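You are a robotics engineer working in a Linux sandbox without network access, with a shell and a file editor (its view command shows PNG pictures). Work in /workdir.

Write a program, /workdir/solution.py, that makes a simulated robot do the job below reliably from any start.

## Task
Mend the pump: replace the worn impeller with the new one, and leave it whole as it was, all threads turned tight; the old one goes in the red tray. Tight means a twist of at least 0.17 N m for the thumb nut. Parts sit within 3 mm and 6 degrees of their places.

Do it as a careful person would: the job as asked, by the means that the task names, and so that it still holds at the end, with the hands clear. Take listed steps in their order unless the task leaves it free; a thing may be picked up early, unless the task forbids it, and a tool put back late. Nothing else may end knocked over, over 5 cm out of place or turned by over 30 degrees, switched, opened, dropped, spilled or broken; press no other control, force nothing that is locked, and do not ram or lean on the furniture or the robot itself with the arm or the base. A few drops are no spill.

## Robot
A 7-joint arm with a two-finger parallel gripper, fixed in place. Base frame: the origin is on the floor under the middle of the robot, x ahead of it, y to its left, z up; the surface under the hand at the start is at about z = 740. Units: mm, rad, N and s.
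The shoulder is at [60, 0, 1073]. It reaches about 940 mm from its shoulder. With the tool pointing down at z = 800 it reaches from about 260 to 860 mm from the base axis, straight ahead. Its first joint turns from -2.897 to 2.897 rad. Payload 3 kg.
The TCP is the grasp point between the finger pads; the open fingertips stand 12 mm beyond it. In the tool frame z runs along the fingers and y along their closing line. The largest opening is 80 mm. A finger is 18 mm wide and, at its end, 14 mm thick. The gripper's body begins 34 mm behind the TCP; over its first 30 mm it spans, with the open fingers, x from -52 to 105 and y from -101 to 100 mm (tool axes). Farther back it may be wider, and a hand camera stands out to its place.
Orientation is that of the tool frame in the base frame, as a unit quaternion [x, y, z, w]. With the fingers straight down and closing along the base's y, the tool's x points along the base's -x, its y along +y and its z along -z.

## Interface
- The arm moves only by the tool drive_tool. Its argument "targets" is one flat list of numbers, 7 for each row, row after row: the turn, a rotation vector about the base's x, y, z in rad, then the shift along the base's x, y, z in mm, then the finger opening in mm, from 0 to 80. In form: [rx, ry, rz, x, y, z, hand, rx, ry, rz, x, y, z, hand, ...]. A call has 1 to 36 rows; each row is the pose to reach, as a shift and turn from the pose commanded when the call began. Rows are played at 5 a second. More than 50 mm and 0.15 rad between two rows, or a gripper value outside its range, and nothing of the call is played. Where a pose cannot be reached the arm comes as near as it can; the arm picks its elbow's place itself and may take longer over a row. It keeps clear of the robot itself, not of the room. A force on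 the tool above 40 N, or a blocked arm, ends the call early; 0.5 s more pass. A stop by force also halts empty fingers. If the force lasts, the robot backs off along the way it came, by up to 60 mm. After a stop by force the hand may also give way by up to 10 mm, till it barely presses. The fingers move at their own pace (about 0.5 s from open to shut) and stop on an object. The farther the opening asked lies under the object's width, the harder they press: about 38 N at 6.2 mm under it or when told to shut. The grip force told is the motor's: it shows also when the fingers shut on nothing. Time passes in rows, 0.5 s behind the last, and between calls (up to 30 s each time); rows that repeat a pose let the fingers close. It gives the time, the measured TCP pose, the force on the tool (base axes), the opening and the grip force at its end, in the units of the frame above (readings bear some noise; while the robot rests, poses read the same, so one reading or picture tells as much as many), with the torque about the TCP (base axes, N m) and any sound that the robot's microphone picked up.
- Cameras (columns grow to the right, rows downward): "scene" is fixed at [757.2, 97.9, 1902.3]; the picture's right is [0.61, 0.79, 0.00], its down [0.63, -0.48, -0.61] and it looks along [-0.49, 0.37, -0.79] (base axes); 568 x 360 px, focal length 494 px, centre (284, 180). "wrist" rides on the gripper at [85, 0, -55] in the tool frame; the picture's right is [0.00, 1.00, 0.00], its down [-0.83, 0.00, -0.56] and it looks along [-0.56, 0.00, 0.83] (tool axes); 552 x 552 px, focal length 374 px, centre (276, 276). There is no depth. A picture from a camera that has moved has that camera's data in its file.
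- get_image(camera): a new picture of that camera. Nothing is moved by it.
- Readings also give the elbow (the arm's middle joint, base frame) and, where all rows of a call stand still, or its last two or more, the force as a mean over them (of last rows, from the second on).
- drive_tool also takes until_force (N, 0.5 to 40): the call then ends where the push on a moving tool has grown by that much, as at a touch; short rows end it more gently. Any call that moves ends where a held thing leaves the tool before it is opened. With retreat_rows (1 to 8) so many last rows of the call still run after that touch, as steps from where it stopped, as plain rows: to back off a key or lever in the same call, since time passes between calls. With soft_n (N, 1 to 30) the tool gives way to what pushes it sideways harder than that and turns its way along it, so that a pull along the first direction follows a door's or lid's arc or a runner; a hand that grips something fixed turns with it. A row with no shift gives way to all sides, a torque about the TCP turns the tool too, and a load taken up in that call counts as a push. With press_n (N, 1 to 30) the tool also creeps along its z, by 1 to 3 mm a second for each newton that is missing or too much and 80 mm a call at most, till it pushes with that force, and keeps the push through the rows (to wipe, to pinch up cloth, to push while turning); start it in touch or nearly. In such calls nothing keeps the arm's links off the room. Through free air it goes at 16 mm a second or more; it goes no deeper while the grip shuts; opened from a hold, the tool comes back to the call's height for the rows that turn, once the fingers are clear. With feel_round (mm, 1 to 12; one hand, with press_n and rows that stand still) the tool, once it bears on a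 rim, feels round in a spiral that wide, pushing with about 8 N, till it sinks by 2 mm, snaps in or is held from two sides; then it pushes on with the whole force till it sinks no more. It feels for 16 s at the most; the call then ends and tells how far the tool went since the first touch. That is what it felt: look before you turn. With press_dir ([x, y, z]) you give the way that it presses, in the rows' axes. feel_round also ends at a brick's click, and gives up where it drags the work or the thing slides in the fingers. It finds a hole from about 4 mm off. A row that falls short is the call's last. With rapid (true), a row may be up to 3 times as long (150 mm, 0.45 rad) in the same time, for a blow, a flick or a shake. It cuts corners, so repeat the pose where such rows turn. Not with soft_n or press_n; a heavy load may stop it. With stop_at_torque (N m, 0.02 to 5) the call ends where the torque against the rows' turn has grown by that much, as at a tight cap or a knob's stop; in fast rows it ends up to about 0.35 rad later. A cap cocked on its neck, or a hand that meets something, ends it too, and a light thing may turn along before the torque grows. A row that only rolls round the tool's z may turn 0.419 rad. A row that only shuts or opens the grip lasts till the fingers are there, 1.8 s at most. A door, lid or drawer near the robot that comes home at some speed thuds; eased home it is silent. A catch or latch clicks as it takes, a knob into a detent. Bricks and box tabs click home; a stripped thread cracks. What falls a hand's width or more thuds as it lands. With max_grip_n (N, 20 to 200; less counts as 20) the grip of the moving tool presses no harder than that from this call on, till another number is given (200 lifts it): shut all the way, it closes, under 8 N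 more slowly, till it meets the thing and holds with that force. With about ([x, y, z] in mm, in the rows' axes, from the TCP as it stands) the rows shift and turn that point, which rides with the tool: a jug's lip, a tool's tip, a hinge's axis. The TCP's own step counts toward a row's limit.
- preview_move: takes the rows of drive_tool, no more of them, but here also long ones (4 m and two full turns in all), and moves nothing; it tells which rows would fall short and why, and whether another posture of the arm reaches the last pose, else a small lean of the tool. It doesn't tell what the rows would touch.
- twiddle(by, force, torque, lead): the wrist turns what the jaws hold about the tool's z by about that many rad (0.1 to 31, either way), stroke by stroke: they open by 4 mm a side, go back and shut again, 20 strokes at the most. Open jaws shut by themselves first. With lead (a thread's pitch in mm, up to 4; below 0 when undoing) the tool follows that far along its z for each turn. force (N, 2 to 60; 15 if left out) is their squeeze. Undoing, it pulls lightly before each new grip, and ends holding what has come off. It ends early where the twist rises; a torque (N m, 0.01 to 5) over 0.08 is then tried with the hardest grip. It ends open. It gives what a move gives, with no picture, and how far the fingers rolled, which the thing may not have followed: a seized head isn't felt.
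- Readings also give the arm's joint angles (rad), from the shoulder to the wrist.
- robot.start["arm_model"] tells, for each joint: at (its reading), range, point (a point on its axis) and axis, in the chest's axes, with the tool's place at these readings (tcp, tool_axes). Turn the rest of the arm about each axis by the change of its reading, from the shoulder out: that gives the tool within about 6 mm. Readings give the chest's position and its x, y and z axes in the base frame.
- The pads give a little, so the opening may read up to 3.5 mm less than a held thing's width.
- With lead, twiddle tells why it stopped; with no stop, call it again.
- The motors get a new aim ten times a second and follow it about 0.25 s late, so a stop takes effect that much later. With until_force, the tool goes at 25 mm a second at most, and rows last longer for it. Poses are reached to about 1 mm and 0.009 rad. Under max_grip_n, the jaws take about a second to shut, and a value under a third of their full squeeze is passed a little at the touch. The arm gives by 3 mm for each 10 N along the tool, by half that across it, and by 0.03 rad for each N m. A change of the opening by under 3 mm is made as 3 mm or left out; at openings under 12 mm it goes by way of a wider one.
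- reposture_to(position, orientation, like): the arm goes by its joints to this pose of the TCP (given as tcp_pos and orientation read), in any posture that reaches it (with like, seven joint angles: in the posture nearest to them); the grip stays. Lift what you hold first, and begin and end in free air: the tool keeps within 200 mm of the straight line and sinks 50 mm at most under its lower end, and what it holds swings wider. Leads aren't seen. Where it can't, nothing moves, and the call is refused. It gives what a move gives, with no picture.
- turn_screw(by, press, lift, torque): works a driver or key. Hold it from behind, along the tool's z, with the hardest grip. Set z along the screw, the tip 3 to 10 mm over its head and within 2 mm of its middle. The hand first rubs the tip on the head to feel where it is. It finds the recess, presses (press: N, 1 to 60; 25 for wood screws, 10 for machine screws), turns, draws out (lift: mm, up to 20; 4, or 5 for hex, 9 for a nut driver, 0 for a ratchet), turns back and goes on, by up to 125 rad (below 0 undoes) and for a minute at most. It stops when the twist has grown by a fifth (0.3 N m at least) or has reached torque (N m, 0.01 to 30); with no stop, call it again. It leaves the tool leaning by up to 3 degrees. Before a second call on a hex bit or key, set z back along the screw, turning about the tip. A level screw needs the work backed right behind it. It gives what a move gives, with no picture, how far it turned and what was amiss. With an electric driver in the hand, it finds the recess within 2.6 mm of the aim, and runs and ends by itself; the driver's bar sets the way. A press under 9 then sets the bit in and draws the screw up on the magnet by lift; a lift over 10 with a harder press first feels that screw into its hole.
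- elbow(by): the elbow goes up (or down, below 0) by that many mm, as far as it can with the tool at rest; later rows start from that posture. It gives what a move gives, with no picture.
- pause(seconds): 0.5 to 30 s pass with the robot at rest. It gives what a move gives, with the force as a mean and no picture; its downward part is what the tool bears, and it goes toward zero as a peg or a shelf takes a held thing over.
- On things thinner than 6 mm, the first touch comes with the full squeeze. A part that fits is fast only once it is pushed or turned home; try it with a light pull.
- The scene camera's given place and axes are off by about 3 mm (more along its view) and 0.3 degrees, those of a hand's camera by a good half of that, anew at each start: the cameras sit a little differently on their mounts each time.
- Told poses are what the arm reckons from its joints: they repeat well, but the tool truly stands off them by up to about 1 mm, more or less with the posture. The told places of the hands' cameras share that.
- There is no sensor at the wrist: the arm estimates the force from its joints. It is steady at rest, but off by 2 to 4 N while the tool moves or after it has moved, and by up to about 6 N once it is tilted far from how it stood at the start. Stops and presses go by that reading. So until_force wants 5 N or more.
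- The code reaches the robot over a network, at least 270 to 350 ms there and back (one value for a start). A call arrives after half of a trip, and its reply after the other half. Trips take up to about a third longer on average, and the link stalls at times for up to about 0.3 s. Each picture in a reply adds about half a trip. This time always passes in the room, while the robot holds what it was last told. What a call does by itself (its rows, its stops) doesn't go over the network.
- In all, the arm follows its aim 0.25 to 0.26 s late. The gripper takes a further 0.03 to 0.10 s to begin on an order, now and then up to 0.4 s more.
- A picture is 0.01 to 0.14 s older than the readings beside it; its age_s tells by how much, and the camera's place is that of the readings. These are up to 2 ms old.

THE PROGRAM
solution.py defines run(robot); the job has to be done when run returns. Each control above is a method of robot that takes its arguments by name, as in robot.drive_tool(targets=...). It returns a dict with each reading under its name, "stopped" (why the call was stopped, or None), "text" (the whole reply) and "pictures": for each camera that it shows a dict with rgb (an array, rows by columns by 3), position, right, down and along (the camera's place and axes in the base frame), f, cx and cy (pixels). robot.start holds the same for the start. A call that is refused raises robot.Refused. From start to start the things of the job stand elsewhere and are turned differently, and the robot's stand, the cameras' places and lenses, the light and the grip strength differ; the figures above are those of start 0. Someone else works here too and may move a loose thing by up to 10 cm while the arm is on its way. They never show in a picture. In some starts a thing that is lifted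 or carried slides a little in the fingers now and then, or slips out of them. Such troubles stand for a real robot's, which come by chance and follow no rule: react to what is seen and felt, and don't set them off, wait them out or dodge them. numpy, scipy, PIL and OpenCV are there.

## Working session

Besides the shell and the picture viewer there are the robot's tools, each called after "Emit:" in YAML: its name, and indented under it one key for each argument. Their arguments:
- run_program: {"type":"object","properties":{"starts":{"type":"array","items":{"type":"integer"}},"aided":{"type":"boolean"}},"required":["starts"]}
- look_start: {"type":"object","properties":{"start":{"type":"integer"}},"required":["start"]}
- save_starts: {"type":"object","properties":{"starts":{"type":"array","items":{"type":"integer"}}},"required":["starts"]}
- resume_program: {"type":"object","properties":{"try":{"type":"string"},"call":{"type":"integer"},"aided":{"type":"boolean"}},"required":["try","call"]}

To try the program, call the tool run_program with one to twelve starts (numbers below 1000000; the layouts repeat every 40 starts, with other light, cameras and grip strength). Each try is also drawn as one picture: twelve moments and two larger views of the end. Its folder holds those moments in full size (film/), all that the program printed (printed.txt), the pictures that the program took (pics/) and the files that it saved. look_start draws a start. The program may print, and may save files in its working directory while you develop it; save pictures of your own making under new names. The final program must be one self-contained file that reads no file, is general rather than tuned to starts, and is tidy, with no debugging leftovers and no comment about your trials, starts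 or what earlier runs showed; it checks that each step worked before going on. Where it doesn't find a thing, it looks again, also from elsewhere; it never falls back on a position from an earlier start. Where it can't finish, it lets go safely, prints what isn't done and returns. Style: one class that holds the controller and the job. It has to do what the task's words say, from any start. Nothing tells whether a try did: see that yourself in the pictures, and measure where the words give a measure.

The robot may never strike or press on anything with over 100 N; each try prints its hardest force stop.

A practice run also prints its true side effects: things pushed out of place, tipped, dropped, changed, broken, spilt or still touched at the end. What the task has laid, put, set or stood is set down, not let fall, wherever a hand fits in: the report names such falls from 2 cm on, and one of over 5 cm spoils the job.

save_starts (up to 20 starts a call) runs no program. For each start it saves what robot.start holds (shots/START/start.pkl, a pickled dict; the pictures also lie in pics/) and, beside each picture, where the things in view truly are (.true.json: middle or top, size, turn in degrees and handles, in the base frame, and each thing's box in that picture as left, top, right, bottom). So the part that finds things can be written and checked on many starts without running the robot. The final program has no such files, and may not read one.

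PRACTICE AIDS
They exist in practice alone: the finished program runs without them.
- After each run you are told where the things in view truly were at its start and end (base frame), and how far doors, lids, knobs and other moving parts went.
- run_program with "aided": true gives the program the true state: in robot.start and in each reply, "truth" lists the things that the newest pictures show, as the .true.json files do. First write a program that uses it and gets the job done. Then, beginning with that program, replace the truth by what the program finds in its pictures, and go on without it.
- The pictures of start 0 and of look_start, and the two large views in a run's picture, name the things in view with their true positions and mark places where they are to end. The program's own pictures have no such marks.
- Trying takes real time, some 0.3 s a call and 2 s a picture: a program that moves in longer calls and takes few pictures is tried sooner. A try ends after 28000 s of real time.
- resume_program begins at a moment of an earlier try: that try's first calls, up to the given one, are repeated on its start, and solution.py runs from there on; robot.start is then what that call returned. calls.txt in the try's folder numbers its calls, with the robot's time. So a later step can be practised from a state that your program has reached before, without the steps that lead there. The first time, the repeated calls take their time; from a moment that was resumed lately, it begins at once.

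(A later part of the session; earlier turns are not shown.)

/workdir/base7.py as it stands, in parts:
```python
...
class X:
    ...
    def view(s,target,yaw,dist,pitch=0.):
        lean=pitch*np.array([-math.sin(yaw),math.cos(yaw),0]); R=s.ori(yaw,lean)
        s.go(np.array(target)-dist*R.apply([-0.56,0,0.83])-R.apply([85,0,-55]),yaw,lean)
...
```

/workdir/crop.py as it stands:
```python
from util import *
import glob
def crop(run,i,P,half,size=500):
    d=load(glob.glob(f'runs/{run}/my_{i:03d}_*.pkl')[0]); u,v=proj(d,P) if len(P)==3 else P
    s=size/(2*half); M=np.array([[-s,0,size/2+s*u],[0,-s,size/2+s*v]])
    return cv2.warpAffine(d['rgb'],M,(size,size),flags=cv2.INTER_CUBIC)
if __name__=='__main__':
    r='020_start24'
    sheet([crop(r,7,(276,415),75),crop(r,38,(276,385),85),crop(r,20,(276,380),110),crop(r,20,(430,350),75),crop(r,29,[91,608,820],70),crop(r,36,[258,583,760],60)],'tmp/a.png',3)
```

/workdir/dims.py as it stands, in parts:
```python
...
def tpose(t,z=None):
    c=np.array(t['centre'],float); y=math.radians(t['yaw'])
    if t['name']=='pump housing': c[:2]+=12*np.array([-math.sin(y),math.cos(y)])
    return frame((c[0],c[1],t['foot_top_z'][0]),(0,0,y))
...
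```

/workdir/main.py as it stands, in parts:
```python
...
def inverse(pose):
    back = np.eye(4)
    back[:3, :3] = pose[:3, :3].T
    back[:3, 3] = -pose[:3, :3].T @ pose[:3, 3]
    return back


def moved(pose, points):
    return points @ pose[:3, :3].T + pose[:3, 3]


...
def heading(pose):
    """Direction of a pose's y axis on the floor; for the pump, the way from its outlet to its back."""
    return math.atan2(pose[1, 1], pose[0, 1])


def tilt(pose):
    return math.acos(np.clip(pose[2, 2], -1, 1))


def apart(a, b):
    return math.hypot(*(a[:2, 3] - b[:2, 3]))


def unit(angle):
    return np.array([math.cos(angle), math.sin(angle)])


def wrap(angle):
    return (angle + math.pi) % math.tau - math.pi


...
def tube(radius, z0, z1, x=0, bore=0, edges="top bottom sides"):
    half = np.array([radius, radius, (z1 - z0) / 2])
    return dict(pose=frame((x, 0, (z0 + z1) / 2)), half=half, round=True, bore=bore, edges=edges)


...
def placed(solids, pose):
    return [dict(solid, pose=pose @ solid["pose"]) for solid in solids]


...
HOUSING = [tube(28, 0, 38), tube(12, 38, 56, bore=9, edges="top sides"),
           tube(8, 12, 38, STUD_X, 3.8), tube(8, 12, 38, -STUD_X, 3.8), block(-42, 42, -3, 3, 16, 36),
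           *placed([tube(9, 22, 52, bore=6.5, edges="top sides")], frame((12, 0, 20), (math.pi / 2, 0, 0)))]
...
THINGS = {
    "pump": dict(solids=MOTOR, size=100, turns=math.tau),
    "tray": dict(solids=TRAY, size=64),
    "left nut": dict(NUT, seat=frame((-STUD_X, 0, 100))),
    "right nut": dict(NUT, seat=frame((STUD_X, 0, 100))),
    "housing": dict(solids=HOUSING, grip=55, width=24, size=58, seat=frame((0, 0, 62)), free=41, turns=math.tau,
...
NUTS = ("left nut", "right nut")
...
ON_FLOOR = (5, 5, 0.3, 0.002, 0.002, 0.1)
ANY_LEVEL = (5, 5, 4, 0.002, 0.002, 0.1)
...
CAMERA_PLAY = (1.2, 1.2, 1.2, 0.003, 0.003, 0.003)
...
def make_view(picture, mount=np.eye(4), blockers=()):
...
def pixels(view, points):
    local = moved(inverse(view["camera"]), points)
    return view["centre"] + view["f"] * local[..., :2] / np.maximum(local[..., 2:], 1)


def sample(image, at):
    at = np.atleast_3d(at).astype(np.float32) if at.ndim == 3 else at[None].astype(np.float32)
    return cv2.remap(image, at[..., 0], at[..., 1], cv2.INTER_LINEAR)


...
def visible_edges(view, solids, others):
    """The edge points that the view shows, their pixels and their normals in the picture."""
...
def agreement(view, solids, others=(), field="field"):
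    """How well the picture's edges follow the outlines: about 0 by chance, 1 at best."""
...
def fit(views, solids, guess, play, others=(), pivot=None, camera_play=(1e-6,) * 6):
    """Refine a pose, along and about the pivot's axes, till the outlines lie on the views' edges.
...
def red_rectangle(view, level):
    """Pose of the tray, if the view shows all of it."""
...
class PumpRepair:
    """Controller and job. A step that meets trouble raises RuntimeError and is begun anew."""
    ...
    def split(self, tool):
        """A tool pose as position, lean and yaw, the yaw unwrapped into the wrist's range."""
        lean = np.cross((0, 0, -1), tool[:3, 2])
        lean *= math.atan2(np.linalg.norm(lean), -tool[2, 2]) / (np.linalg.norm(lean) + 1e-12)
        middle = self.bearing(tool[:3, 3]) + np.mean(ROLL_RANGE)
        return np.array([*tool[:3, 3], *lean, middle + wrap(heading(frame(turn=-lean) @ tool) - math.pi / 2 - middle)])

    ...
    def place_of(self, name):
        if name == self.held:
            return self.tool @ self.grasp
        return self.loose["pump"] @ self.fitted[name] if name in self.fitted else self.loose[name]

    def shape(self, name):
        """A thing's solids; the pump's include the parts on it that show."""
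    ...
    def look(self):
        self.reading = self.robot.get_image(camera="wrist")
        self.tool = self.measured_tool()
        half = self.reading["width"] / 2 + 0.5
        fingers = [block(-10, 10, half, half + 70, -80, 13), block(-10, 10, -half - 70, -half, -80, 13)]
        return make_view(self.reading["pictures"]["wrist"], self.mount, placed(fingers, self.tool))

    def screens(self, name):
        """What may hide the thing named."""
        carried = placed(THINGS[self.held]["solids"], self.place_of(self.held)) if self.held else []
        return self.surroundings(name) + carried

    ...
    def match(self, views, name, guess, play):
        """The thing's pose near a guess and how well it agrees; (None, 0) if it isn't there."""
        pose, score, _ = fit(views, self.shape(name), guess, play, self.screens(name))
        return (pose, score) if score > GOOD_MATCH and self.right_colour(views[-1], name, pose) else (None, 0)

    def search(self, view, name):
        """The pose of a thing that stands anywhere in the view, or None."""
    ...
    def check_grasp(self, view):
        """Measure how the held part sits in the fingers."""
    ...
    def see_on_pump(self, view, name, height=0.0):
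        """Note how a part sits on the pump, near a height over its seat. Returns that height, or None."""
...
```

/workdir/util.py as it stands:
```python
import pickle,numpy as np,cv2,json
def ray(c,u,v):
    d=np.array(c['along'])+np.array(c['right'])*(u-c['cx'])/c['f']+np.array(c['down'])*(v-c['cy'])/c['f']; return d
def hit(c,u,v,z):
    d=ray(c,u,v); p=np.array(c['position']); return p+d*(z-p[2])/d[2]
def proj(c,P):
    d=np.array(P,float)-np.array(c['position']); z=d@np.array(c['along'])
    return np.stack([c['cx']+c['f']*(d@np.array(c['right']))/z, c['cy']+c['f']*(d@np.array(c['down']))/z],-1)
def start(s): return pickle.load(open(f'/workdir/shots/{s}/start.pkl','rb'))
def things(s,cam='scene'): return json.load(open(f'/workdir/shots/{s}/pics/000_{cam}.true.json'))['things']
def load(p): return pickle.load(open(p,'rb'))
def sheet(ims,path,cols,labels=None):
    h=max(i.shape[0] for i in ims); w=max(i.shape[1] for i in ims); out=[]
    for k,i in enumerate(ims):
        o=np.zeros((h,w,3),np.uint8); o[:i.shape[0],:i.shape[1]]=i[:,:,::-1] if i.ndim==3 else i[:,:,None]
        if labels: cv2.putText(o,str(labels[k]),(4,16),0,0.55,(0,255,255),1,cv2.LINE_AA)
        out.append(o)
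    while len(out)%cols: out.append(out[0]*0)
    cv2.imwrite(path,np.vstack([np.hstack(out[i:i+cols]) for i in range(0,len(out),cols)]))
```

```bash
        if name in self.fitted:
            view = self.hover("pump", lambda: raised(self.hand_for(name), 40), opening)
            if self.see_on_pump(view, name, self.fitted[name][2, 3] - thing["seat"][2, 3]) is None:
                self.loose[name] = self.place_of(name)
                del self.fitted[name]
        if name in self.loose:
            far = self.hover(name, lambda: raised(self.hand_for(name), 120), opening)
            near = self.hover(name, lambda: raised(self.hand_for(name), 32), opening)
            pose = self.match([far, near], name, self.loose[name], ANY_LEVEL)[0]
            self.loose[name] = self.loose[name] if pose is None else pose
        pose, hand = self.place_of(name), self.hand_for(name)
        self.travel(raised(hand, min(self.tool[2, 3] - hand[2, 3], 25)))
        if self.move(hand, pace=5, until_force=10) and self.tool[2, 3] > hand[2, 3] + 3:
            raise RuntimeError(f"the fingers met something over the {name}")
        self.set_fingers(0, max_grip_n=45)
        if abs(self.reading["width"] + 1 - thing["width"]) > 4:
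            raise RuntimeError(f"the fingers didn't close on the {name}")
        lift = thing["free"] + 5 if name in self.fitted else 15
        if name in self.fitted:
            lift -= self.fitted[name][2, 3] - thing["seat"][2, 3]
            if self.move(raised(self.tool, 6), pace=2, until_force=7):
                raise RuntimeError(f"the {name} doesn't come off")
        self.held, self.grasp = name, inverse(hand) @ pose
        self.fitted.pop(name, None)
        self.loose.pop(name, None)
        self.move(raised(hand, lift), pace=8)
        self.check_grasp(self.look())

    def let_go(self):
        """Open the fingers and draw back from the part, which then counts as loose."""
        name = self.held
        self.loose[name] = self.place_of(name)
        self.held = None
        self.set_fingers(THINGS[name]["width"] + 12)
        self.move(raised(self.tool, 40), pace=20)

    def hand_to_stand(self, at):
        """Tool pose that stands the held part at a point, leaning it only where the reach needs that."""
        outward = np.array([*unit(self.bearing(at) - math.pi / 2), 0])
        options = []
        for yaw in np.arange(40) * math.pi / 20:
            tool = frame(at, (0, 0, yaw)) @ inverse(self.grasp)
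            turn = abs(wrap(self.split(tool)[6] - self.bearing(at)))
            options += [(frame(at, lean * outward) @ frame(np.negative(at)) @ tool, turn + 12 * lean)
                        for lean in (0, 0.1, 0.17, 0.24, 0.31)]
        return self.best_hand(options, THINGS[self.held]["width"] + 12, self.held)

    def stand(self, at):
        """Lower the held part till it touches, and let go."""
        name = self.held
        self.travel(raised(self.hand_to_stand(at), 22))
        self.check_grasp(self.look())
        hand = self.hand_to_stand(at)
        self.travel(raised(hand, 14))
        if not self.move(raised(hand, -6), pace=2, until_force=5) or self.tool[2, 3] > hand[2, 3] + 8:
            raise RuntimeError(f"the {name} didn't touch down at the height of its place")
        self.let_go()
        if not self.spot(self.look(), name):
            raise RuntimeError(f"the {name} doesn't stand where it was put")

    def lay_aside(self, name):
        self.take(name)
        self.stand((*self.free_place(name), self.board))

    def hand_to_fit(self, height):
        """Tool pose that holds the held part at a height over its seat."""
        thing, pump = THINGS[self.held], self.loose["pump"]
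        step = thing["turns"] or math.pi / 20
        tools = [spun(pump @ thing["seat"], yaw) @ inverse(self.grasp) for yaw in np.arange(0, math.tau - 0.01, step)]
        options = [(tool, abs(wrap(self.split(tool)[6] - heading(pump)))) for tool in tools]
        return raised(self.best_hand(options, thing["width"] + 12, self.held), height)

    def put_on(self, name, rest=0.0):
        """Bring a part to its seat, where it comes to rest that high, and see that it sits there."""
        if name in self.fitted:
            return
        self.take(name)
        above = THINGS[name]["free"] + 7
        self.hover("pump", lambda: self.hand_to_fit(above))
        self.move(self.hand_to_fit(above - 3))
        home = self.hand_to_fit(rest)
        self.move(raised(home, -4), pace=3, until_force=6 if name in NUTS else 12)
        if self.tool[2, 3] > home[2, 3] + 2:
            self.move(raised(home, above - rest), pace=8)
            raise RuntimeError(f"the {name} caught on its way down")
        self.let_go()
        view = self.look()
        height = self.see_on_pump(view, name, rest) if self.spot(view, "pump") else None
        if height is None or height > rest + 2.5:
            raise RuntimeError(f"the {name} doesn't sit in its place")

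    # ---- the thumb nuts

    def nut_height(self, name):
        """Look how far a nut stands over its seat."""
        seat = THINGS[name]["seat"]
        view = self.hover("pump", lambda: self.over_pump(seat[0, 3], 150), 36)
        height = self.see_on_pump(view, name, self.fitted[name][2, 3] - seat[2, 3])
        if height is None:
            raise RuntimeError(f"the {name} doesn't show on its stud")
        return height

    def reach_nut(self, name, roll):
        """Put the open fingers round a nut, the hand turned by roll from its bearing."""
        at = moved(self.loose["pump"], THINGS[name]["seat"][:3, 3] + (0, 0, 17))
        hand = hand_frame(at, self.bearing(at) + roll)
        self.travel(raised(hand, self.safe_height() - at[2]), 34)
        if self.move(hand, pace=5, until_force=10):
            raise RuntimeError(f"the fingers met something over the {name}")

    def turn_nut(self, name, angle, grips):
        """Turn a nut by an angle (above 0 undoes it) for each grip force given, regripping in between."""
        self.reach_nut(name, STROKE_START + (STROKE if angle < 0 else 0))
        rolls = np.linspace(0, angle, math.ceil(abs(angle) / 0.41) + 1)
        lead = angle / math.tau * THREAD_PITCH
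        rows = [[0, 0, 0, 0, 0, 0, 15]] + [[0, 0, roll, 0, 0, lead, 15] for roll in (*rolls, angle)]
        rows += [[0, 0, roll, 0, 0, lead, 33] for roll in (angle, *rolls[::-1])] + [[0, 0, 0, 0, 0, 0, 33]]
        for grip in grips:
            self.drive(rows, self.tool, max_grip_n=grip)
            seat, height = THINGS[name]["seat"], self.fitted[name][2, 3] + lead
            self.fitted[name] = raised(seat, np.clip(height - seat[2, 3], 0, THREAD_LENGTH))

    def remove_nut(self, name):
        if name in self.fitted:
            turns = (THREAD_LENGTH + 0.6 - self.nut_height(name)) / THREAD_PITCH
            self.turn_nut(name, STROKE, [45] + [25] * max(1, math.ceil(turns * math.tau / STROKE) - 1))
        self.lay_aside(name)

    def start_nut(self, name):
        """Set a nut on its stud and run it down to just short of the housing."""
        self.put_on(name, THREAD_LENGTH)
        height = self.fitted[name][2, 3] - THINGS[name]["seat"][2, 3]
        for _ in range(4):
            strokes = int((min(height, THREAD_LENGTH) - 0.7) / THREAD_PITCH * math.tau / STROKE)
            if strokes < 1:
                return
            self.turn_nut(name, -STROKE, [20] * strokes)
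            height = self.nut_height(name)
        raise RuntimeError(f"the {name} doesn't run down its thread")

    def twist_holds(self, name):
        """Whether the nut stands the twist that counts as tight without turning on."""
        self.reach_nut(name, 0.8)
        self.reading = self.robot.twiddle(by=3, force=40, torque=TIGHT, lead=THREAD_PITCH)
        self.tool = self.measured_tool()
        self.set_fingers(34)
        return "twist" in (self.reading["stopped"] or "")

    def tighten(self):
        """Tighten the nuts by turns, so that the housing stays level, till both hold the twist."""
        for name in NUTS * 2:
            self.nut_height(name)
            self.turn_nut(name, -STROKE, [32])
        for name in NUTS:
            if self.nut_height(name) > 2 or not self.twist_holds(name):
                raise RuntimeError(f"the {name} isn't tight")

    # ---- the job

    def shift_pump(self, shift):
        """Take the closed pump by its neck and move it a little."""
        goal = self.loose["pump"][:2, 3] + shift
        self.hover("pump", lambda: self.over_pump(0, 160), 40)
        self.move(self.over_pump(0, 116), pace=5, until_force=10)
        self.set_fingers(0, max_grip_n=200)
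        way = frame((*(goal - self.loose["pump"][:2, 3]), 0))
        start = self.tool
        self.move(raised(start, 5), pace=2)
        self.move(way @ raised(start, 5), pace=3)
        self.move(way @ start, pace=2)
        self.loose["pump"] = way @ self.loose["pump"]
        self.set_fingers(40)
        self.hover("pump", lambda: self.over_pump(0, 160))

    def draw_pump_near(self):
        """Bring the far nut within reach of an upright hand, if it isn't."""
        for _ in range(3):
            start = self.loose["pump"][:2, 3]
            spare = min(self.spare_reach(self.over_pump(x, 150)) for x in (-STUD_X, STUD_X))
            if spare > 10:
                return
            self.shift_pump((spare - 16) * unit(self.bearing(start)))
            self.pump_shift += self.loose["pump"][:2, 3] - start
        raise RuntimeError("the pump stays out of reach")

    def put_pump_back(self):
        if self.pump_shift.any():
            shift, self.pump_shift = -self.pump_shift, np.zeros(2)
            self.shift_pump(shift)

    def tray_place(self):
        centre = self.loose["tray"][:2, 3]
        nearer = np.clip(self.radius(centre) - 780, 0, 10)
        return (*(centre - nearer * unit(self.bearing(centre))), self.board + TRAY_FLOOR)

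    def discard_worn(self):
        name = "worn impeller"
        self.take(name)
        self.hover("tray", lambda: raised(self.hand_to_stand(self.tray_place()), 130))
        self.stand(self.tray_place())
        if (abs((inverse(self.loose["tray"]) @ self.loose[name])[:3, 3]) > (32, 26, 12)).any():
            raise RuntimeError("the worn impeller isn't in the tray")

    def withdraw(self):
        """Set down what is held, and lift the open hand clear."""
        if self.held:
            self.stand((*self.free_place(self.held), self.board))
        if "pump" in self.loose:
            self.travel(self.lookout(self.loose["pump"][:2, 3]))

    def recover(self):
        """After trouble: keep the part if it is still held, otherwise open the fingers, and rise."""
        self.reading = self.robot.pause(seconds=1)
        self.tool = self.measured_tool()
        if self.held and self.reading["width"] < THINGS[self.held]["width"] - 6:
            name, self.held = self.held, None
            pose = self.tool @ self.grasp
            self.loose[name] = frame((*pose[:2, 3], self.board), (0, 0, heading(pose) - math.pi / 2))
            if apart(pose, self.loose["pump"] @ THINGS[name]["seat"]) < 5:
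                self.fitted[name] = raised(THINGS[name]["seat"], THREAD_LENGTH * (name in NUTS))
                del self.loose[name]
        if not self.held:
            self.set_fingers(max(self.opening, min(self.reading["width"] + 12, 80)))
        self.rise()

    def attempt(self, step, *arguments):
        for tried in range(6):
            try:
                if tried:
                    self.recover()
                step(*arguments)
                return True
            except (RuntimeError, self.robot.Refused) as trouble:
                print(f"{self.reading['time_s']:.0f} s: {trouble}")
        return False

    def run(self):
        steps = [("find the pump", self.find_pump),
                 ("find the tray and the new impeller", self.survey),
                 ("bring the pump within reach", self.draw_pump_near),
                 *[(f"take off the {name}", self.remove_nut, name) for name in NUTS],
                 ("take off the housing", self.lay_aside, "housing"),
                 ("put the worn impeller in the tray", self.discard_worn),
                 ("fit the new impeller", self.put_on, "new impeller"),
                 ("fit the housing", self.put_on, "housing"),
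                 *[(f"screw on the {name}", self.start_nut, name) for name in NUTS],
                 ("tighten the nuts", self.tighten),
                 ("put the pump back", self.put_pump_back)]
        while steps and self.attempt(*steps[0][1:]):
            steps.pop(0)
        self.attempt(self.withdraw)
        print("Not done: " + "; ".join(step[0] for step in steps) if steps else "The pump is mended.")


def run(robot):
    PumpRepair(robot).run()
EOF
cat > t1.py <<'EOF'
from main import *
import util,glob,time,os
class R: pass
for s in sorted(int(x) for x in os.listdir('shots')):
    r=R(); r.start=util.start(s); j=PumpRepair(r); b=j.first_bearing()
    c=[t for t in util.things(s) if t['name']=='pump motor'][0]['centre']
    print(s,round(b-j.bearing(c),2),end=' | ')
print(j.shoulder)
EOF
python t1.py
```

```text
0 -0.01 | 1 -0.03 | 2 -0.05 | 3 0.01 | 4 -0.01 | 5 0.03 | 6 0.04 | 7 0.01 | 8 0.04 | 9 -0.0 | 10 -0.02 | 11 -0.01 | 12 -0.02 | 13 0.05 | 14 -0.07 | 15 0.03 | 16 -0.03 | 17 0.02 | 18 -0.06 | 19 -0.09 | 20 -0.0 | 21 -0.07 | 22 -0.02 | 23 0.03 | 24 -0.04 | 25 -0.03 | 26 0.02 | 27 -0.04 | 28 0.02 | 29 -0.03 | 30 -0.02 | 31 -0.06 | 32 -0.02 | 33 -0.03 | 34 -0.04 | 35 -0.03 | 36 0.01 | 37 -0.06 | 38 -0.05 | 39 -0.03 | 40 0.0 | 41 -0.0 | 43 -0.03 | 44 -0.0 | 48 -0.01 | 50 -0.0 | 55 0.01 | 56 -0.02 | 57 -0.01 | 60 -0.0 | 62 -0.02 | 63 -0.0 | 64 -0.05 | 72 0.04 | 74 -0.03 | 79 -0.02 | 80 -0.04 | 81 -0.02 | 83 -0.01 | 84 0.03 | 88 -0.01 | 90 -0.04 | 95 0.04 | 96 0.03 | 97 0.05 | 100 0.05 | 102 -0.05 | 103 -0.03 | 104 -0.03 | 112 0.0 | 114 -0.02 | 119 -0.03 | 120 -0.07 | 123 -0.03 | 135 0.03 | 142 -0.06 | 160 -0.03 | 163 -0.02 | 175 0.0 | 182 -0.03 | [6.0000e+01 1.0000e-01 1.0729e+03]
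```

```bash
cd /workdir && cat > t2.py <<'EOF'
from main import *
import util,glob,time,os,sys
from dims import tpose
np.set_printoptions(precision=2,suppress=True,linewidth=200)
NOMINAL = np.array([[0, -.827, -.5622, 85], [1, 0, 0, 0], [0, -.5622, .827, -55], [0, 0, 0, 1]])
class R:
    def get_image(s,camera):
        d=s.d; t=make_view(d)['camera']@inverse(NOMINAL)
        return dict(tcp_pos=t[:3,3],orientation=Rot.from_matrix(t[:3,:3]).as_quat(),width=d['width'],pictures={'wrist':d})
def err(p,t):
    if p is None: return 'NONE'
    T=tpose(t); return f"{(p-T)[:3,3]} {math.degrees(wrap(heading(p)-heading(T))):.1f}"
run=sys.argv[1]
r=R(); r.start=util.start(int(run.split('start')[1])); j=PumpRepair(r); views=[]
for p in sorted(glob.glob(f'runs/{run}/my_*.pkl')):
    tag=p.split('/')[-1][7:-4]; r.d=d=util.load(p); T={t['name']:t for t in d['truth']}; t0=time.time(); o=None
    def sc(name,pose,v): return 0 if pose is None else round(agreement(v,placed(j.shape(name),pose),j.screens(name)),2)
    if tag=='ready':
        v=j.look(); pose=j.search(v,'pump'); j.loose['pump']=pose; o=err(pose,T['pump motor']),sc('pump',pose,v); views=[v]
        ring = np.array([[*(radius * unit(0.1 * k)), 0] for radius in (110, 125, 140) for k in range(63)])
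        j.wood = np.median(sample(v["hue"], pixels(v, moved(pose, ring)))[0], axis=0)
        pose=j.search(v,'new impeller'); o+=('imp',err(pose,T['new impeller']) if 'new impeller' in T else pose,sc('new impeller',pose,v),'tray',red_rectangle(v,749) is not None)
    elif tag=='whole':
        views.append(j.look())
        if len(views)==4:
            pump,score,mount=fit(views,j.shape('pump'),j.loose['pump'],ANY_LEVEL,camera_play=CAMERA_PLAY); j.mount=mount; j.board=pump[2,3]; j.loose['pump']=pump
            o=err(pump,T['pump motor']),round(score,2),mount[:3,3]
    elif tag in('nonuts','h_over','worn','bare','new','w_over','done'):
        j.fitted={n:THINGS[n]['seat'] for n in {'nonuts':['housing'],'h_over':['housing'],'worn':['worn impeller'],'w_over':['worn impeller'],'bare':[],'new':['new impeller'],'done':['housing',*NUTS]}[tag]}
        v=j.look(); pose,s=j.match([v],'pump',j.loose['pump'],ON_FLOOR); o=err(pose,T['pump motor']),round(s,2)
        if tag!='done' and int(p.split('/')[-1][3:6])%4: o=None
        if o:
            pose=j.search(v,'pump'); o+=('search',err(pose,T['pump motor']))
            for n in list(j.fitted):
                h=j.see_on_pump(v,n); o+=(n,h and round(float(h),2),sc(n,j.place_of(n),v))
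    elif tag in('nut_laid','n2_over','housing_laid','h2_over','n_over','worn_laid'):
        n,tn={'nut_laid':('left nut','thumb nut'),'n2_over':('left nut','thumb nut'),'housing_laid':('housing','pump housing'),'h2_over':('housing','pump housing'),'n_over':('new impeller',)*2,'worn_laid':('worn impeller',)*2}[tag]
        j.fitted={}; v=j.look(); pose=j.search(v,n)
        t=min((t for t in d['truth'] if t['name']==tn),key=lambda t:apart(tpose(t),j.tool if pose is None else pose)); o=err(pose,t),sc(n,pose,v)
        if tag=='worn_laid':
            q=red_rectangle(v,749); o+=('tray',q is not None and q[:2,3]-T['red tray']['top'][:2])
    elif tag in('nut_held','n2_held','h_held','h2_held','w_held','n_held','nut_low','housing_low','worn_low'):
        n={'nut':'left nut','n2':'left nut','h':'housing','h2':'housing','housing':'housing','w':'worn impeller','worn':'worn impeller','n':'new impeller'}[tag.split('_')[0]]
        tn={'left nut':'thumb nut','housing':'pump housing'}.get(n,n); v=j.look(); t=min((t for t in d['truth'] if t['name']==tn),key=lambda t:apart(tpose(t),j.tool))
        j.held=n; j.grasp=inverse(j.tool)@tpose(t)
        try: j.check_grasp(v); o=err(j.tool@j.grasp,t),round(agreement(v,placed(THINGS[n]['solids'],j.tool@j.grasp)),2),'inhand',j.grasp[:3,3],round(tilt(j.tool@j.grasp),3)
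        except RuntimeError as e: o=(e,)
        j.held=None
    if o: print(p.split('/')[-1][3:-4],*o,f'{time.time()-t0:.1f}s')
EOF
python t2.py 020_start24
```

```text
001_ready [ 1.17  0.21 -0.8 ] 0.0 0.73 imp [ 1.19  0.1  -0.78] 177.6 0.67 tray False 3.0s
004_whole [ 1.17  0.51 -0.16] 0.0 0.72 [0.19 0.44 0.37] 0.3s
007_nut_held [ 1.83  0.53 -0.11] -0.2 0.65 inhand [-1.59 -0.11 13.98] 0.01 0.1s
008_nut_low [2.4  0.66 0.08] -0.9 0.61 inhand [-1.84 -0.07 14.12] 0.009 0.1s
009_nut_laid [ 1.08  0.65 -0.81] -18.0 0.73 0.2s
011_nut_held [1.49 0.82 0.03] 0.8 0.64 inhand [-1.89 -0.15 14.35] 0.006 0.1s
012_nut_low [ 1.68  0.05 -0.33] -0.1 0.64 inhand [-1.39 -0.06 14.05] 0.014 0.1s
013_nut_laid [ 1.79 -0.75 -1.22] -18.0 0.83 0.2s
016_nonuts [ 0.64  0.87 -0.08] 0.5 0.77 search [ 0.66  0.84 -0.07] 0.5 housing 0.25 0.73 2.2s
020_h_held [0.18 1.17 1.07] -0.3 0.64 inhand [-0.58 -0.17 55.  ] 0.009 0.1s
021_housing_low [0.83 0.48 0.91] 0.1 0.65 inhand [-0.58 -0.21 54.88] 0.013 0.1s
022_housing_laid [0.34 0.75 0.38] -0.0 0.73 0.9s
024_worn [0.89 1.11 0.01] 0.5 0.8 search [0.87 0.99 0.3 ] 0.5 worn impeller 1.46 0.76 1.7s
029_w_held [ 1.67  1.15 -0.25] -1.2 0.63 inhand [-2.23 -0.06 27.37] 0.022 0.1s
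030_worn_low [1.15 1.28 0.14] -0.0 0.57 inhand [-2.19 -0.33 27.2 ] 0.02 0.1s
031_worn_laid [ 0.76  0.76 -0.16] -18.0 0.7 tray [4.6  5.62] 0.3s
032_bare [ 1.2   1.03 -0.42] 0.5 0.85 search [ 1.32  1.04 -0.76] 0.5 0.9s
036_n_over [ 0.11  0.21 -0.11] -179.2 0.76 0.4s
038_n_held [ 1.34  1.76 -0.4 ] -4.0 0.53 inhand [-1.15 -0.15 27.64] 0.012 0.1s
044_new [0.66 0.85 0.12] 0.4 0.81 search [0.8  0.74 0.67] 0.5 new impeller 1.99 0.81 1.7s
046_h2_over [0.87 0.71 0.59] -0.0 0.77 0.9s
047_h2_held [1.34 0.83 0.51] -0.4 0.63 inhand [-0.13 -0.01 54.38] 0.008 0.1s
050_n2_over [ 1.74  0.65 -2.85] -18.0 0.81 0.2s
051_n2_held [ 0.45 -0.58 -0.1 ] 1.1 0.69 inhand [-1.25 -0.05 14.14] 0.013 0.1s
057_n2_over [ 2.07  0.55 -2.42] -22.0 0.81 0.2s
058_n2_held [-0.    0.12 -0.06] -0.4 0.67 inhand [-1.54 -0.03 14.38] 0.017 0.1s
069_done [ 1.    0.62 -0.15] 0.4 0.75 search [ 1.01  0.6  -0.11] 0.4 housing 0.73 0.75 left nut -1.25 0.75 right nut -0.29 0.58 2.7s
070_done [0.49 0.56 0.33] 0.4 0.72 search [140.73 251.65   0.7 ] -128.4 housing 1.1 0.73 left nut -1.09 0.62 right nut -0.3 0.59 2.7s
071_done [0.29 0.31 0.03] 0.4 0.73 search [0.37 0.27 0.19] 0.4 housing 0.66 0.77 left nut -0.4 0.58 right nut -0.89 0.56 2.7s
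072_done [ 0.77 -0.    0.07] 0.5 0.8 search [ 0.78 -0.01  0.41] 0.5 housing 1.11 0.78 left nut -1.8 0.84 right nut -1.92 0.82 2.7s
```

```bash
cd /workdir && cat > dbg.py <<'EOF'
from main import *
def draw(view,solids,others=(),scale=2,box=None,centre=None):
    _,uv,_=visible_edges(view,solids,others)
    im=cv2.resize(view['rgb'].astype(np.uint8),None,fx=scale,fy=scale,interpolation=cv2.INTER_CUBIC)
    for u in (uv+.5)*scale-.5: cv2.circle(im,tuple(np.round(u*16).astype(int)),16,(255,0,255),-1,cv2.LINE_AA,4)
    if box:
        c=(uv.min(0)+uv.max(0))/2*scale; im=cv2.getRectSubPix(im,(box,box),(float(c[0]),float(c[1])))
    return np.ascontiguousarray(im[::-1,::-1])
EOF
python - <<'EOF'
s=open('/workdir/t2.py').read()
s=s.replace("run=sys.argv[1]","run=sys.argv[1]\nfrom dbg import draw\nims=[]")
s=s.replace("    if o: print(","""    if tag=='done' and '070' in p: ims.append(draw(v,placed(j.shape('pump'),pose),scale=1))
    if tag=='new' and o: ims.append(draw(v,placed(j.shape('new impeller'),j.place_of('new impeller')),scale=6,box=550))
    if tag=='n2_over' and len(ims)<2: ims.append(draw(v,placed(j.shape('left nut'),pose),scale=8,box=550))
    if o and len(sys.argv)<3: print(""")
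s+="util.sheet(ims,'tmp/a.png',3)\n"
open('/workdir/t2b.py','w').write(s)
EOF
python t2b.py 020_start24 q
```

```text
(no output)
```

View /workdir/tmp/a.png

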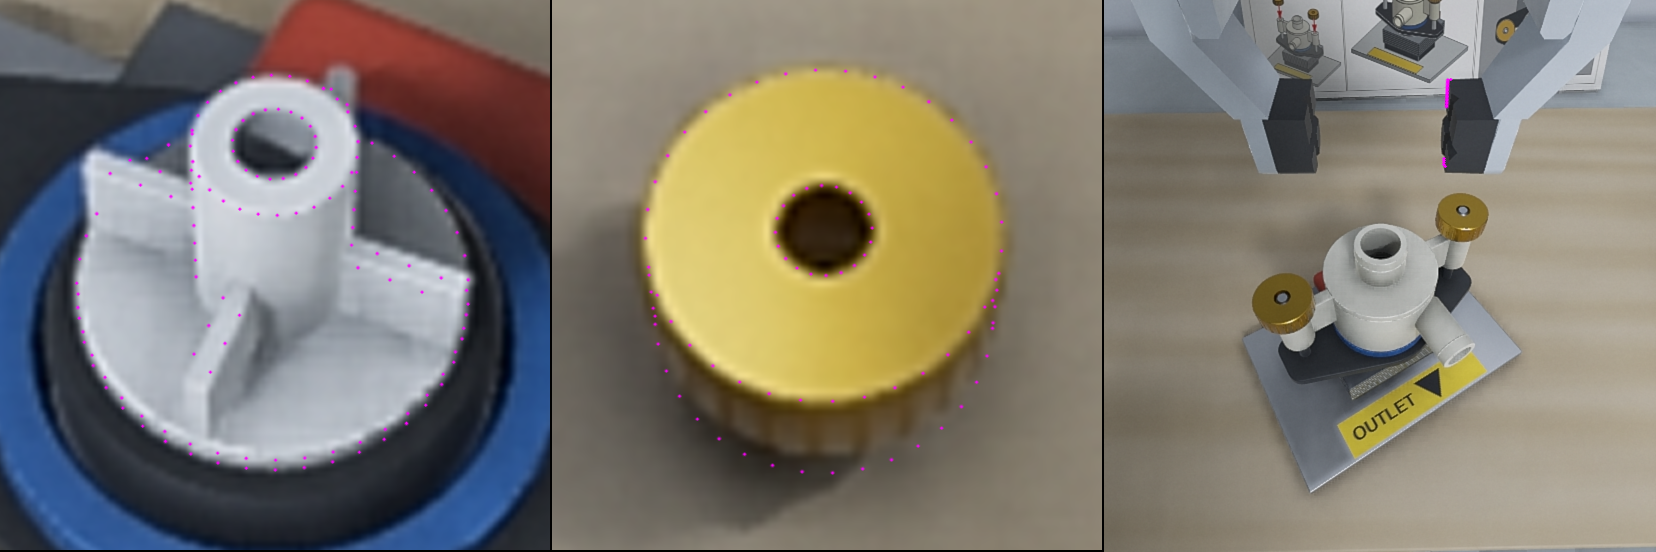

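```bash
cd /workdir && cat > t3.py <<'EOF'
from main import *
import main,util,glob
from dims import tpose
np.set_printoptions(precision=2,suppress=True,linewidth=200)
for gamma in (1,1.6,2.2):
  for z0,r in ((0,12.5),(1.5,12.5),(3,12.5)):
    out={}
    for run in ('020_start24','020_start5','020_start27'):
        for p in sorted(glob.glob(f'runs/{run}/my_*.pkl')):
            tag=p.split('/')[-1][7:-4]
            if tag not in('nut_laid','n2_over','n_over','h2_over','housing_laid'): continue
            if z0 and 'n2' not in tag and 'nut' not in tag: continue
            d=util.load(p); v=make_view(d)
            lin=(v['rgb']/255)**gamma; sm=cv2.GaussianBlur(lin,(0,0),.7); k=255/gamma*(cv2.GaussianBlur(lin,(0,0),4)+.01)**(1/gamma-1)
            v['gx'],v['gy']=cv2.Sobel(sm,-1,1,0)/8*k,cv2.Sobel(sm,-1,0,1)/8*k
            tn,S={'n_over':('new impeller',THINGS['new impeller']['solids']),'h2_over':('pump housing',HOUSING),'housing_laid':('pump housing',HOUSING)}.get(tag,('thumb nut',[tube(r,z0,14,bore=3.4)]))
            t=min((t for t in d['truth'] if t['name']==tn),key=lambda t:np.hypot(*(np.array(t['centre'][:2])-d['tcp'][:2])))
            q,s,_=fit([v],S,tpose(t),ANY_LEVEL); out.setdefault(tag,[]).append((q[2,3]-749,s))
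    print(gamma,z0,{k:(np.round(np.mean(a,0),2).tolist(),round(float(np.std(a,0)[0]),2)) for k,a in out.items()})
EOF
python t3.py; python - <<'EOF'
import sys; sys.path.insert(0,'/workdir')
from crop import *
import os; os.chdir('/workdir')
sheet([crop('020_start24',5,[49,585,852],40),crop('020_start24',4,[49,585,850],40),crop('020_start24',2,[134,630,850],40)],'tmp/a.png',3)
EOF
```

```text
1 0 {'nut_laid': ([-0.57, 0.71], 0.68), 'housing_laid': ([1.03, 0.73], 0.42), 'n_over': ([0.29, 0.76], 0.26), 'h2_over': ([1.03, 0.74], 0.27), 'n2_over': ([-1.54, 0.79], 1.25)}
1 1.5 {'nut_laid': ([-0.21, 0.72], 1.04), 'n2_over': ([-1.69, 0.8], 1.13)}
1 3 {'nut_laid': ([-1.57, 0.75], 0.4), 'n2_over': ([-1.85, 0.82], 1.01)}
1.6 0 {'nut_laid': ([-0.19, 0.71], 0.74), 'housing_laid': ([1.03, 0.73], 0.42), 'n_over': ([0.22, 0.76], 0.28), 'h2_over': ([1.03, 0.75], 0.27), 'n2_over': ([-1.37, 0.79], 1.39)}
1.6 1.5 {'nut_laid': ([0.11, 0.72], 1.1), 'n2_over': ([-1.51, 0.8], 1.27)}
1.6 3 {'nut_laid': ([-0.98, 0.74], 0.84), 'n2_over': ([-1.65, 0.82], 1.16)}
2.2 0 {'nut_laid': ([0.2, 0.71], 0.72), 'housing_laid': ([1.02, 0.73], 0.42), 'n_over': ([0.16, 0.76], 0.31), 'h2_over': ([1.03, 0.75], 0.27), 'n2_over': ([-1.23, 0.79], 1.51)}
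2.2 1.5 {'nut_laid': ([0.37, 0.72], 1.12), 'n2_over': ([-1.33, 0.8], 1.45)}
2.2 3 {'nut_laid': ([-0.44, 0.74], 1.19), 'n2_over': ([-1.48, 0.82], 1.31)}
```

View /workdir/tmp/a.png

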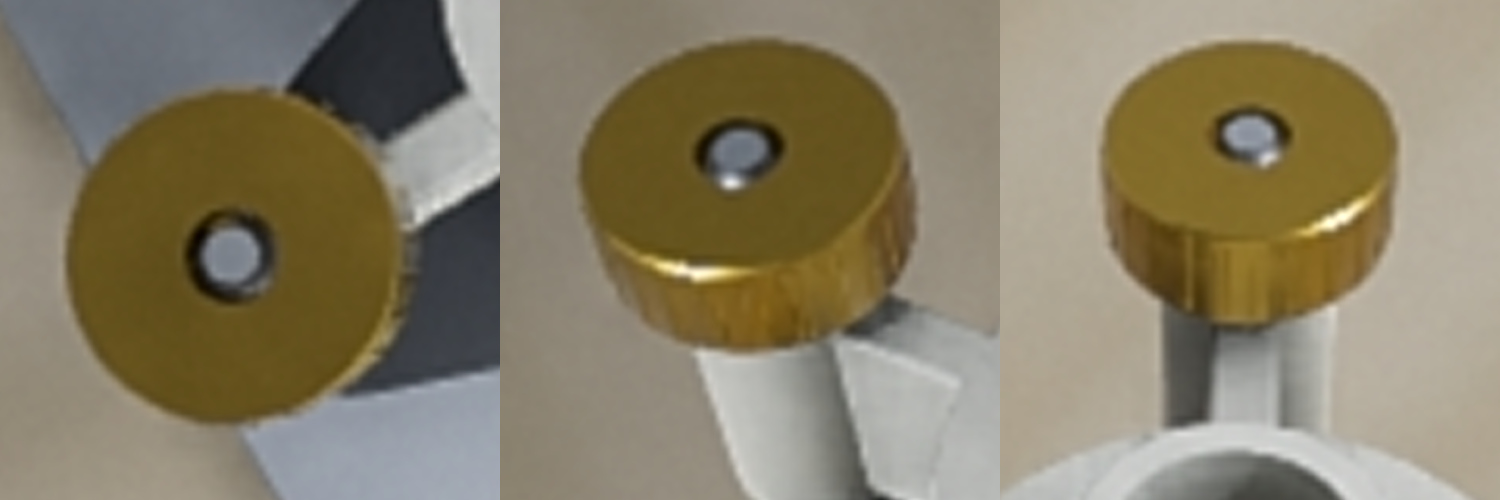

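```bash
cd /workdir && cat > t3.py <<'EOF'
from main import *
import main,util,glob
from dims import tpose
np.set_printoptions(precision=2,suppress=True,linewidth=200)
V=[]
for run in ('020_start24','020_start5','020_start27'):
    for p in sorted(glob.glob(f'runs/{run}/my_*.pkl')):
        tag=p.split('/')[-1][7:-4]
        if tag not in('nut_laid','n2_over','n2_held','n2_on'): continue
        d=util.load(p); v=make_view(d)
        t=min((t for t in d['truth'] if t['name']=='thumb nut'),key=lambda t:np.hypot(*(np.array(t['centre'][:2])-d['tcp'][:2]))); V.append((tag,v,tpose(t)))
for z0,r,b in ((2.5,12.5,3.4),(3,12.5,3.4),(3.5,12.5,3.4),(4,12.5,3.4),(4.5,12.5,3.4),(4,12.4,3.4),(4,12.3,3.4),(4,12.3,3.2),(3.5,12.3,3.3)):
    out={}
    for tag,v,T in V:
        q,s,_=fit([v],[tube(r,z0,14,bore=b)],T,ANY_LEVEL); out.setdefault(tag,[]).append((q[2,3]-T[2,3],s))
    print(z0,r,b,{k:(np.round(np.mean(a,0),2).tolist(),round(float(np.std(a,0)[0]),2)) for k,a in out.items()})
EOF
python t3.py
```

```text
2.5 12.5 3.4 {'nut_laid': ([-0.79, 0.73], 0.98), 'n2_over': ([-1.83, 0.81], 1.03), 'n2_held': ([-0.3, 0.67], 0.24), 'n2_on': ([-0.47, 0.67], 0.47)}
3 12.5 3.4 {'nut_laid': ([-1.57, 0.75], 0.4), 'n2_over': ([-1.85, 0.82], 1.01), 'n2_held': ([-0.53, 0.77], 0.21), 'n2_on': ([-0.55, 0.73], 0.46)}
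3.5 12.5 3.4 {'nut_laid': ([-1.59, 0.76], 0.24), 'n2_over': ([-1.86, 0.83], 0.93), 'n2_held': ([-0.64, 0.83], 0.22), 'n2_on': ([-0.7, 0.81], 0.45)}
4 12.5 3.4 {'nut_laid': ([-0.77, 0.75], 0.33), 'n2_over': ([-1.73, 0.83], 0.94), 'n2_held': ([-0.09, 0.83], 0.24), 'n2_on': ([-0.32, 0.82], 0.47)}
4.5 12.5 3.4 {'nut_laid': ([0.15, 0.78], 0.4), 'n2_over': ([-1.6, 0.83], 1.0), 'n2_held': ([0.23, 0.79], 0.4), 'n2_on': ([-0.19, 0.77], 0.58)}
4 12.4 3.4 {'nut_laid': ([-0.27, 0.75], 0.32), 'n2_over': ([-0.64, 0.83], 0.76), 'n2_held': ([0.25, 0.83], 0.23), 'n2_on': ([0.05, 0.81], 0.46)}
4 12.3 3.4 {'nut_laid': ([0.2, 0.75], 0.33), 'n2_over': ([0.42, 0.83], 0.52), 'n2_held': ([0.59, 0.83], 0.22), 'n2_on': ([0.4, 0.81], 0.45)}
4 12.3 3.2 {'nut_laid': ([0.84, 0.76], 0.77), 'n2_over': ([0.76, 0.83], 0.53), 'n2_held': ([0.53, 0.83], 0.23), 'n2_on': ([0.34, 0.81], 0.47)}
3.5 12.3 3.3 {'nut_laid': ([-0.4, 0.76], 0.26), 'n2_over': ([0.34, 0.82], 0.44), 'n2_held': ([0.12, 0.83], 0.2), 'n2_on': ([0.16, 0.79], 0.48)}
```

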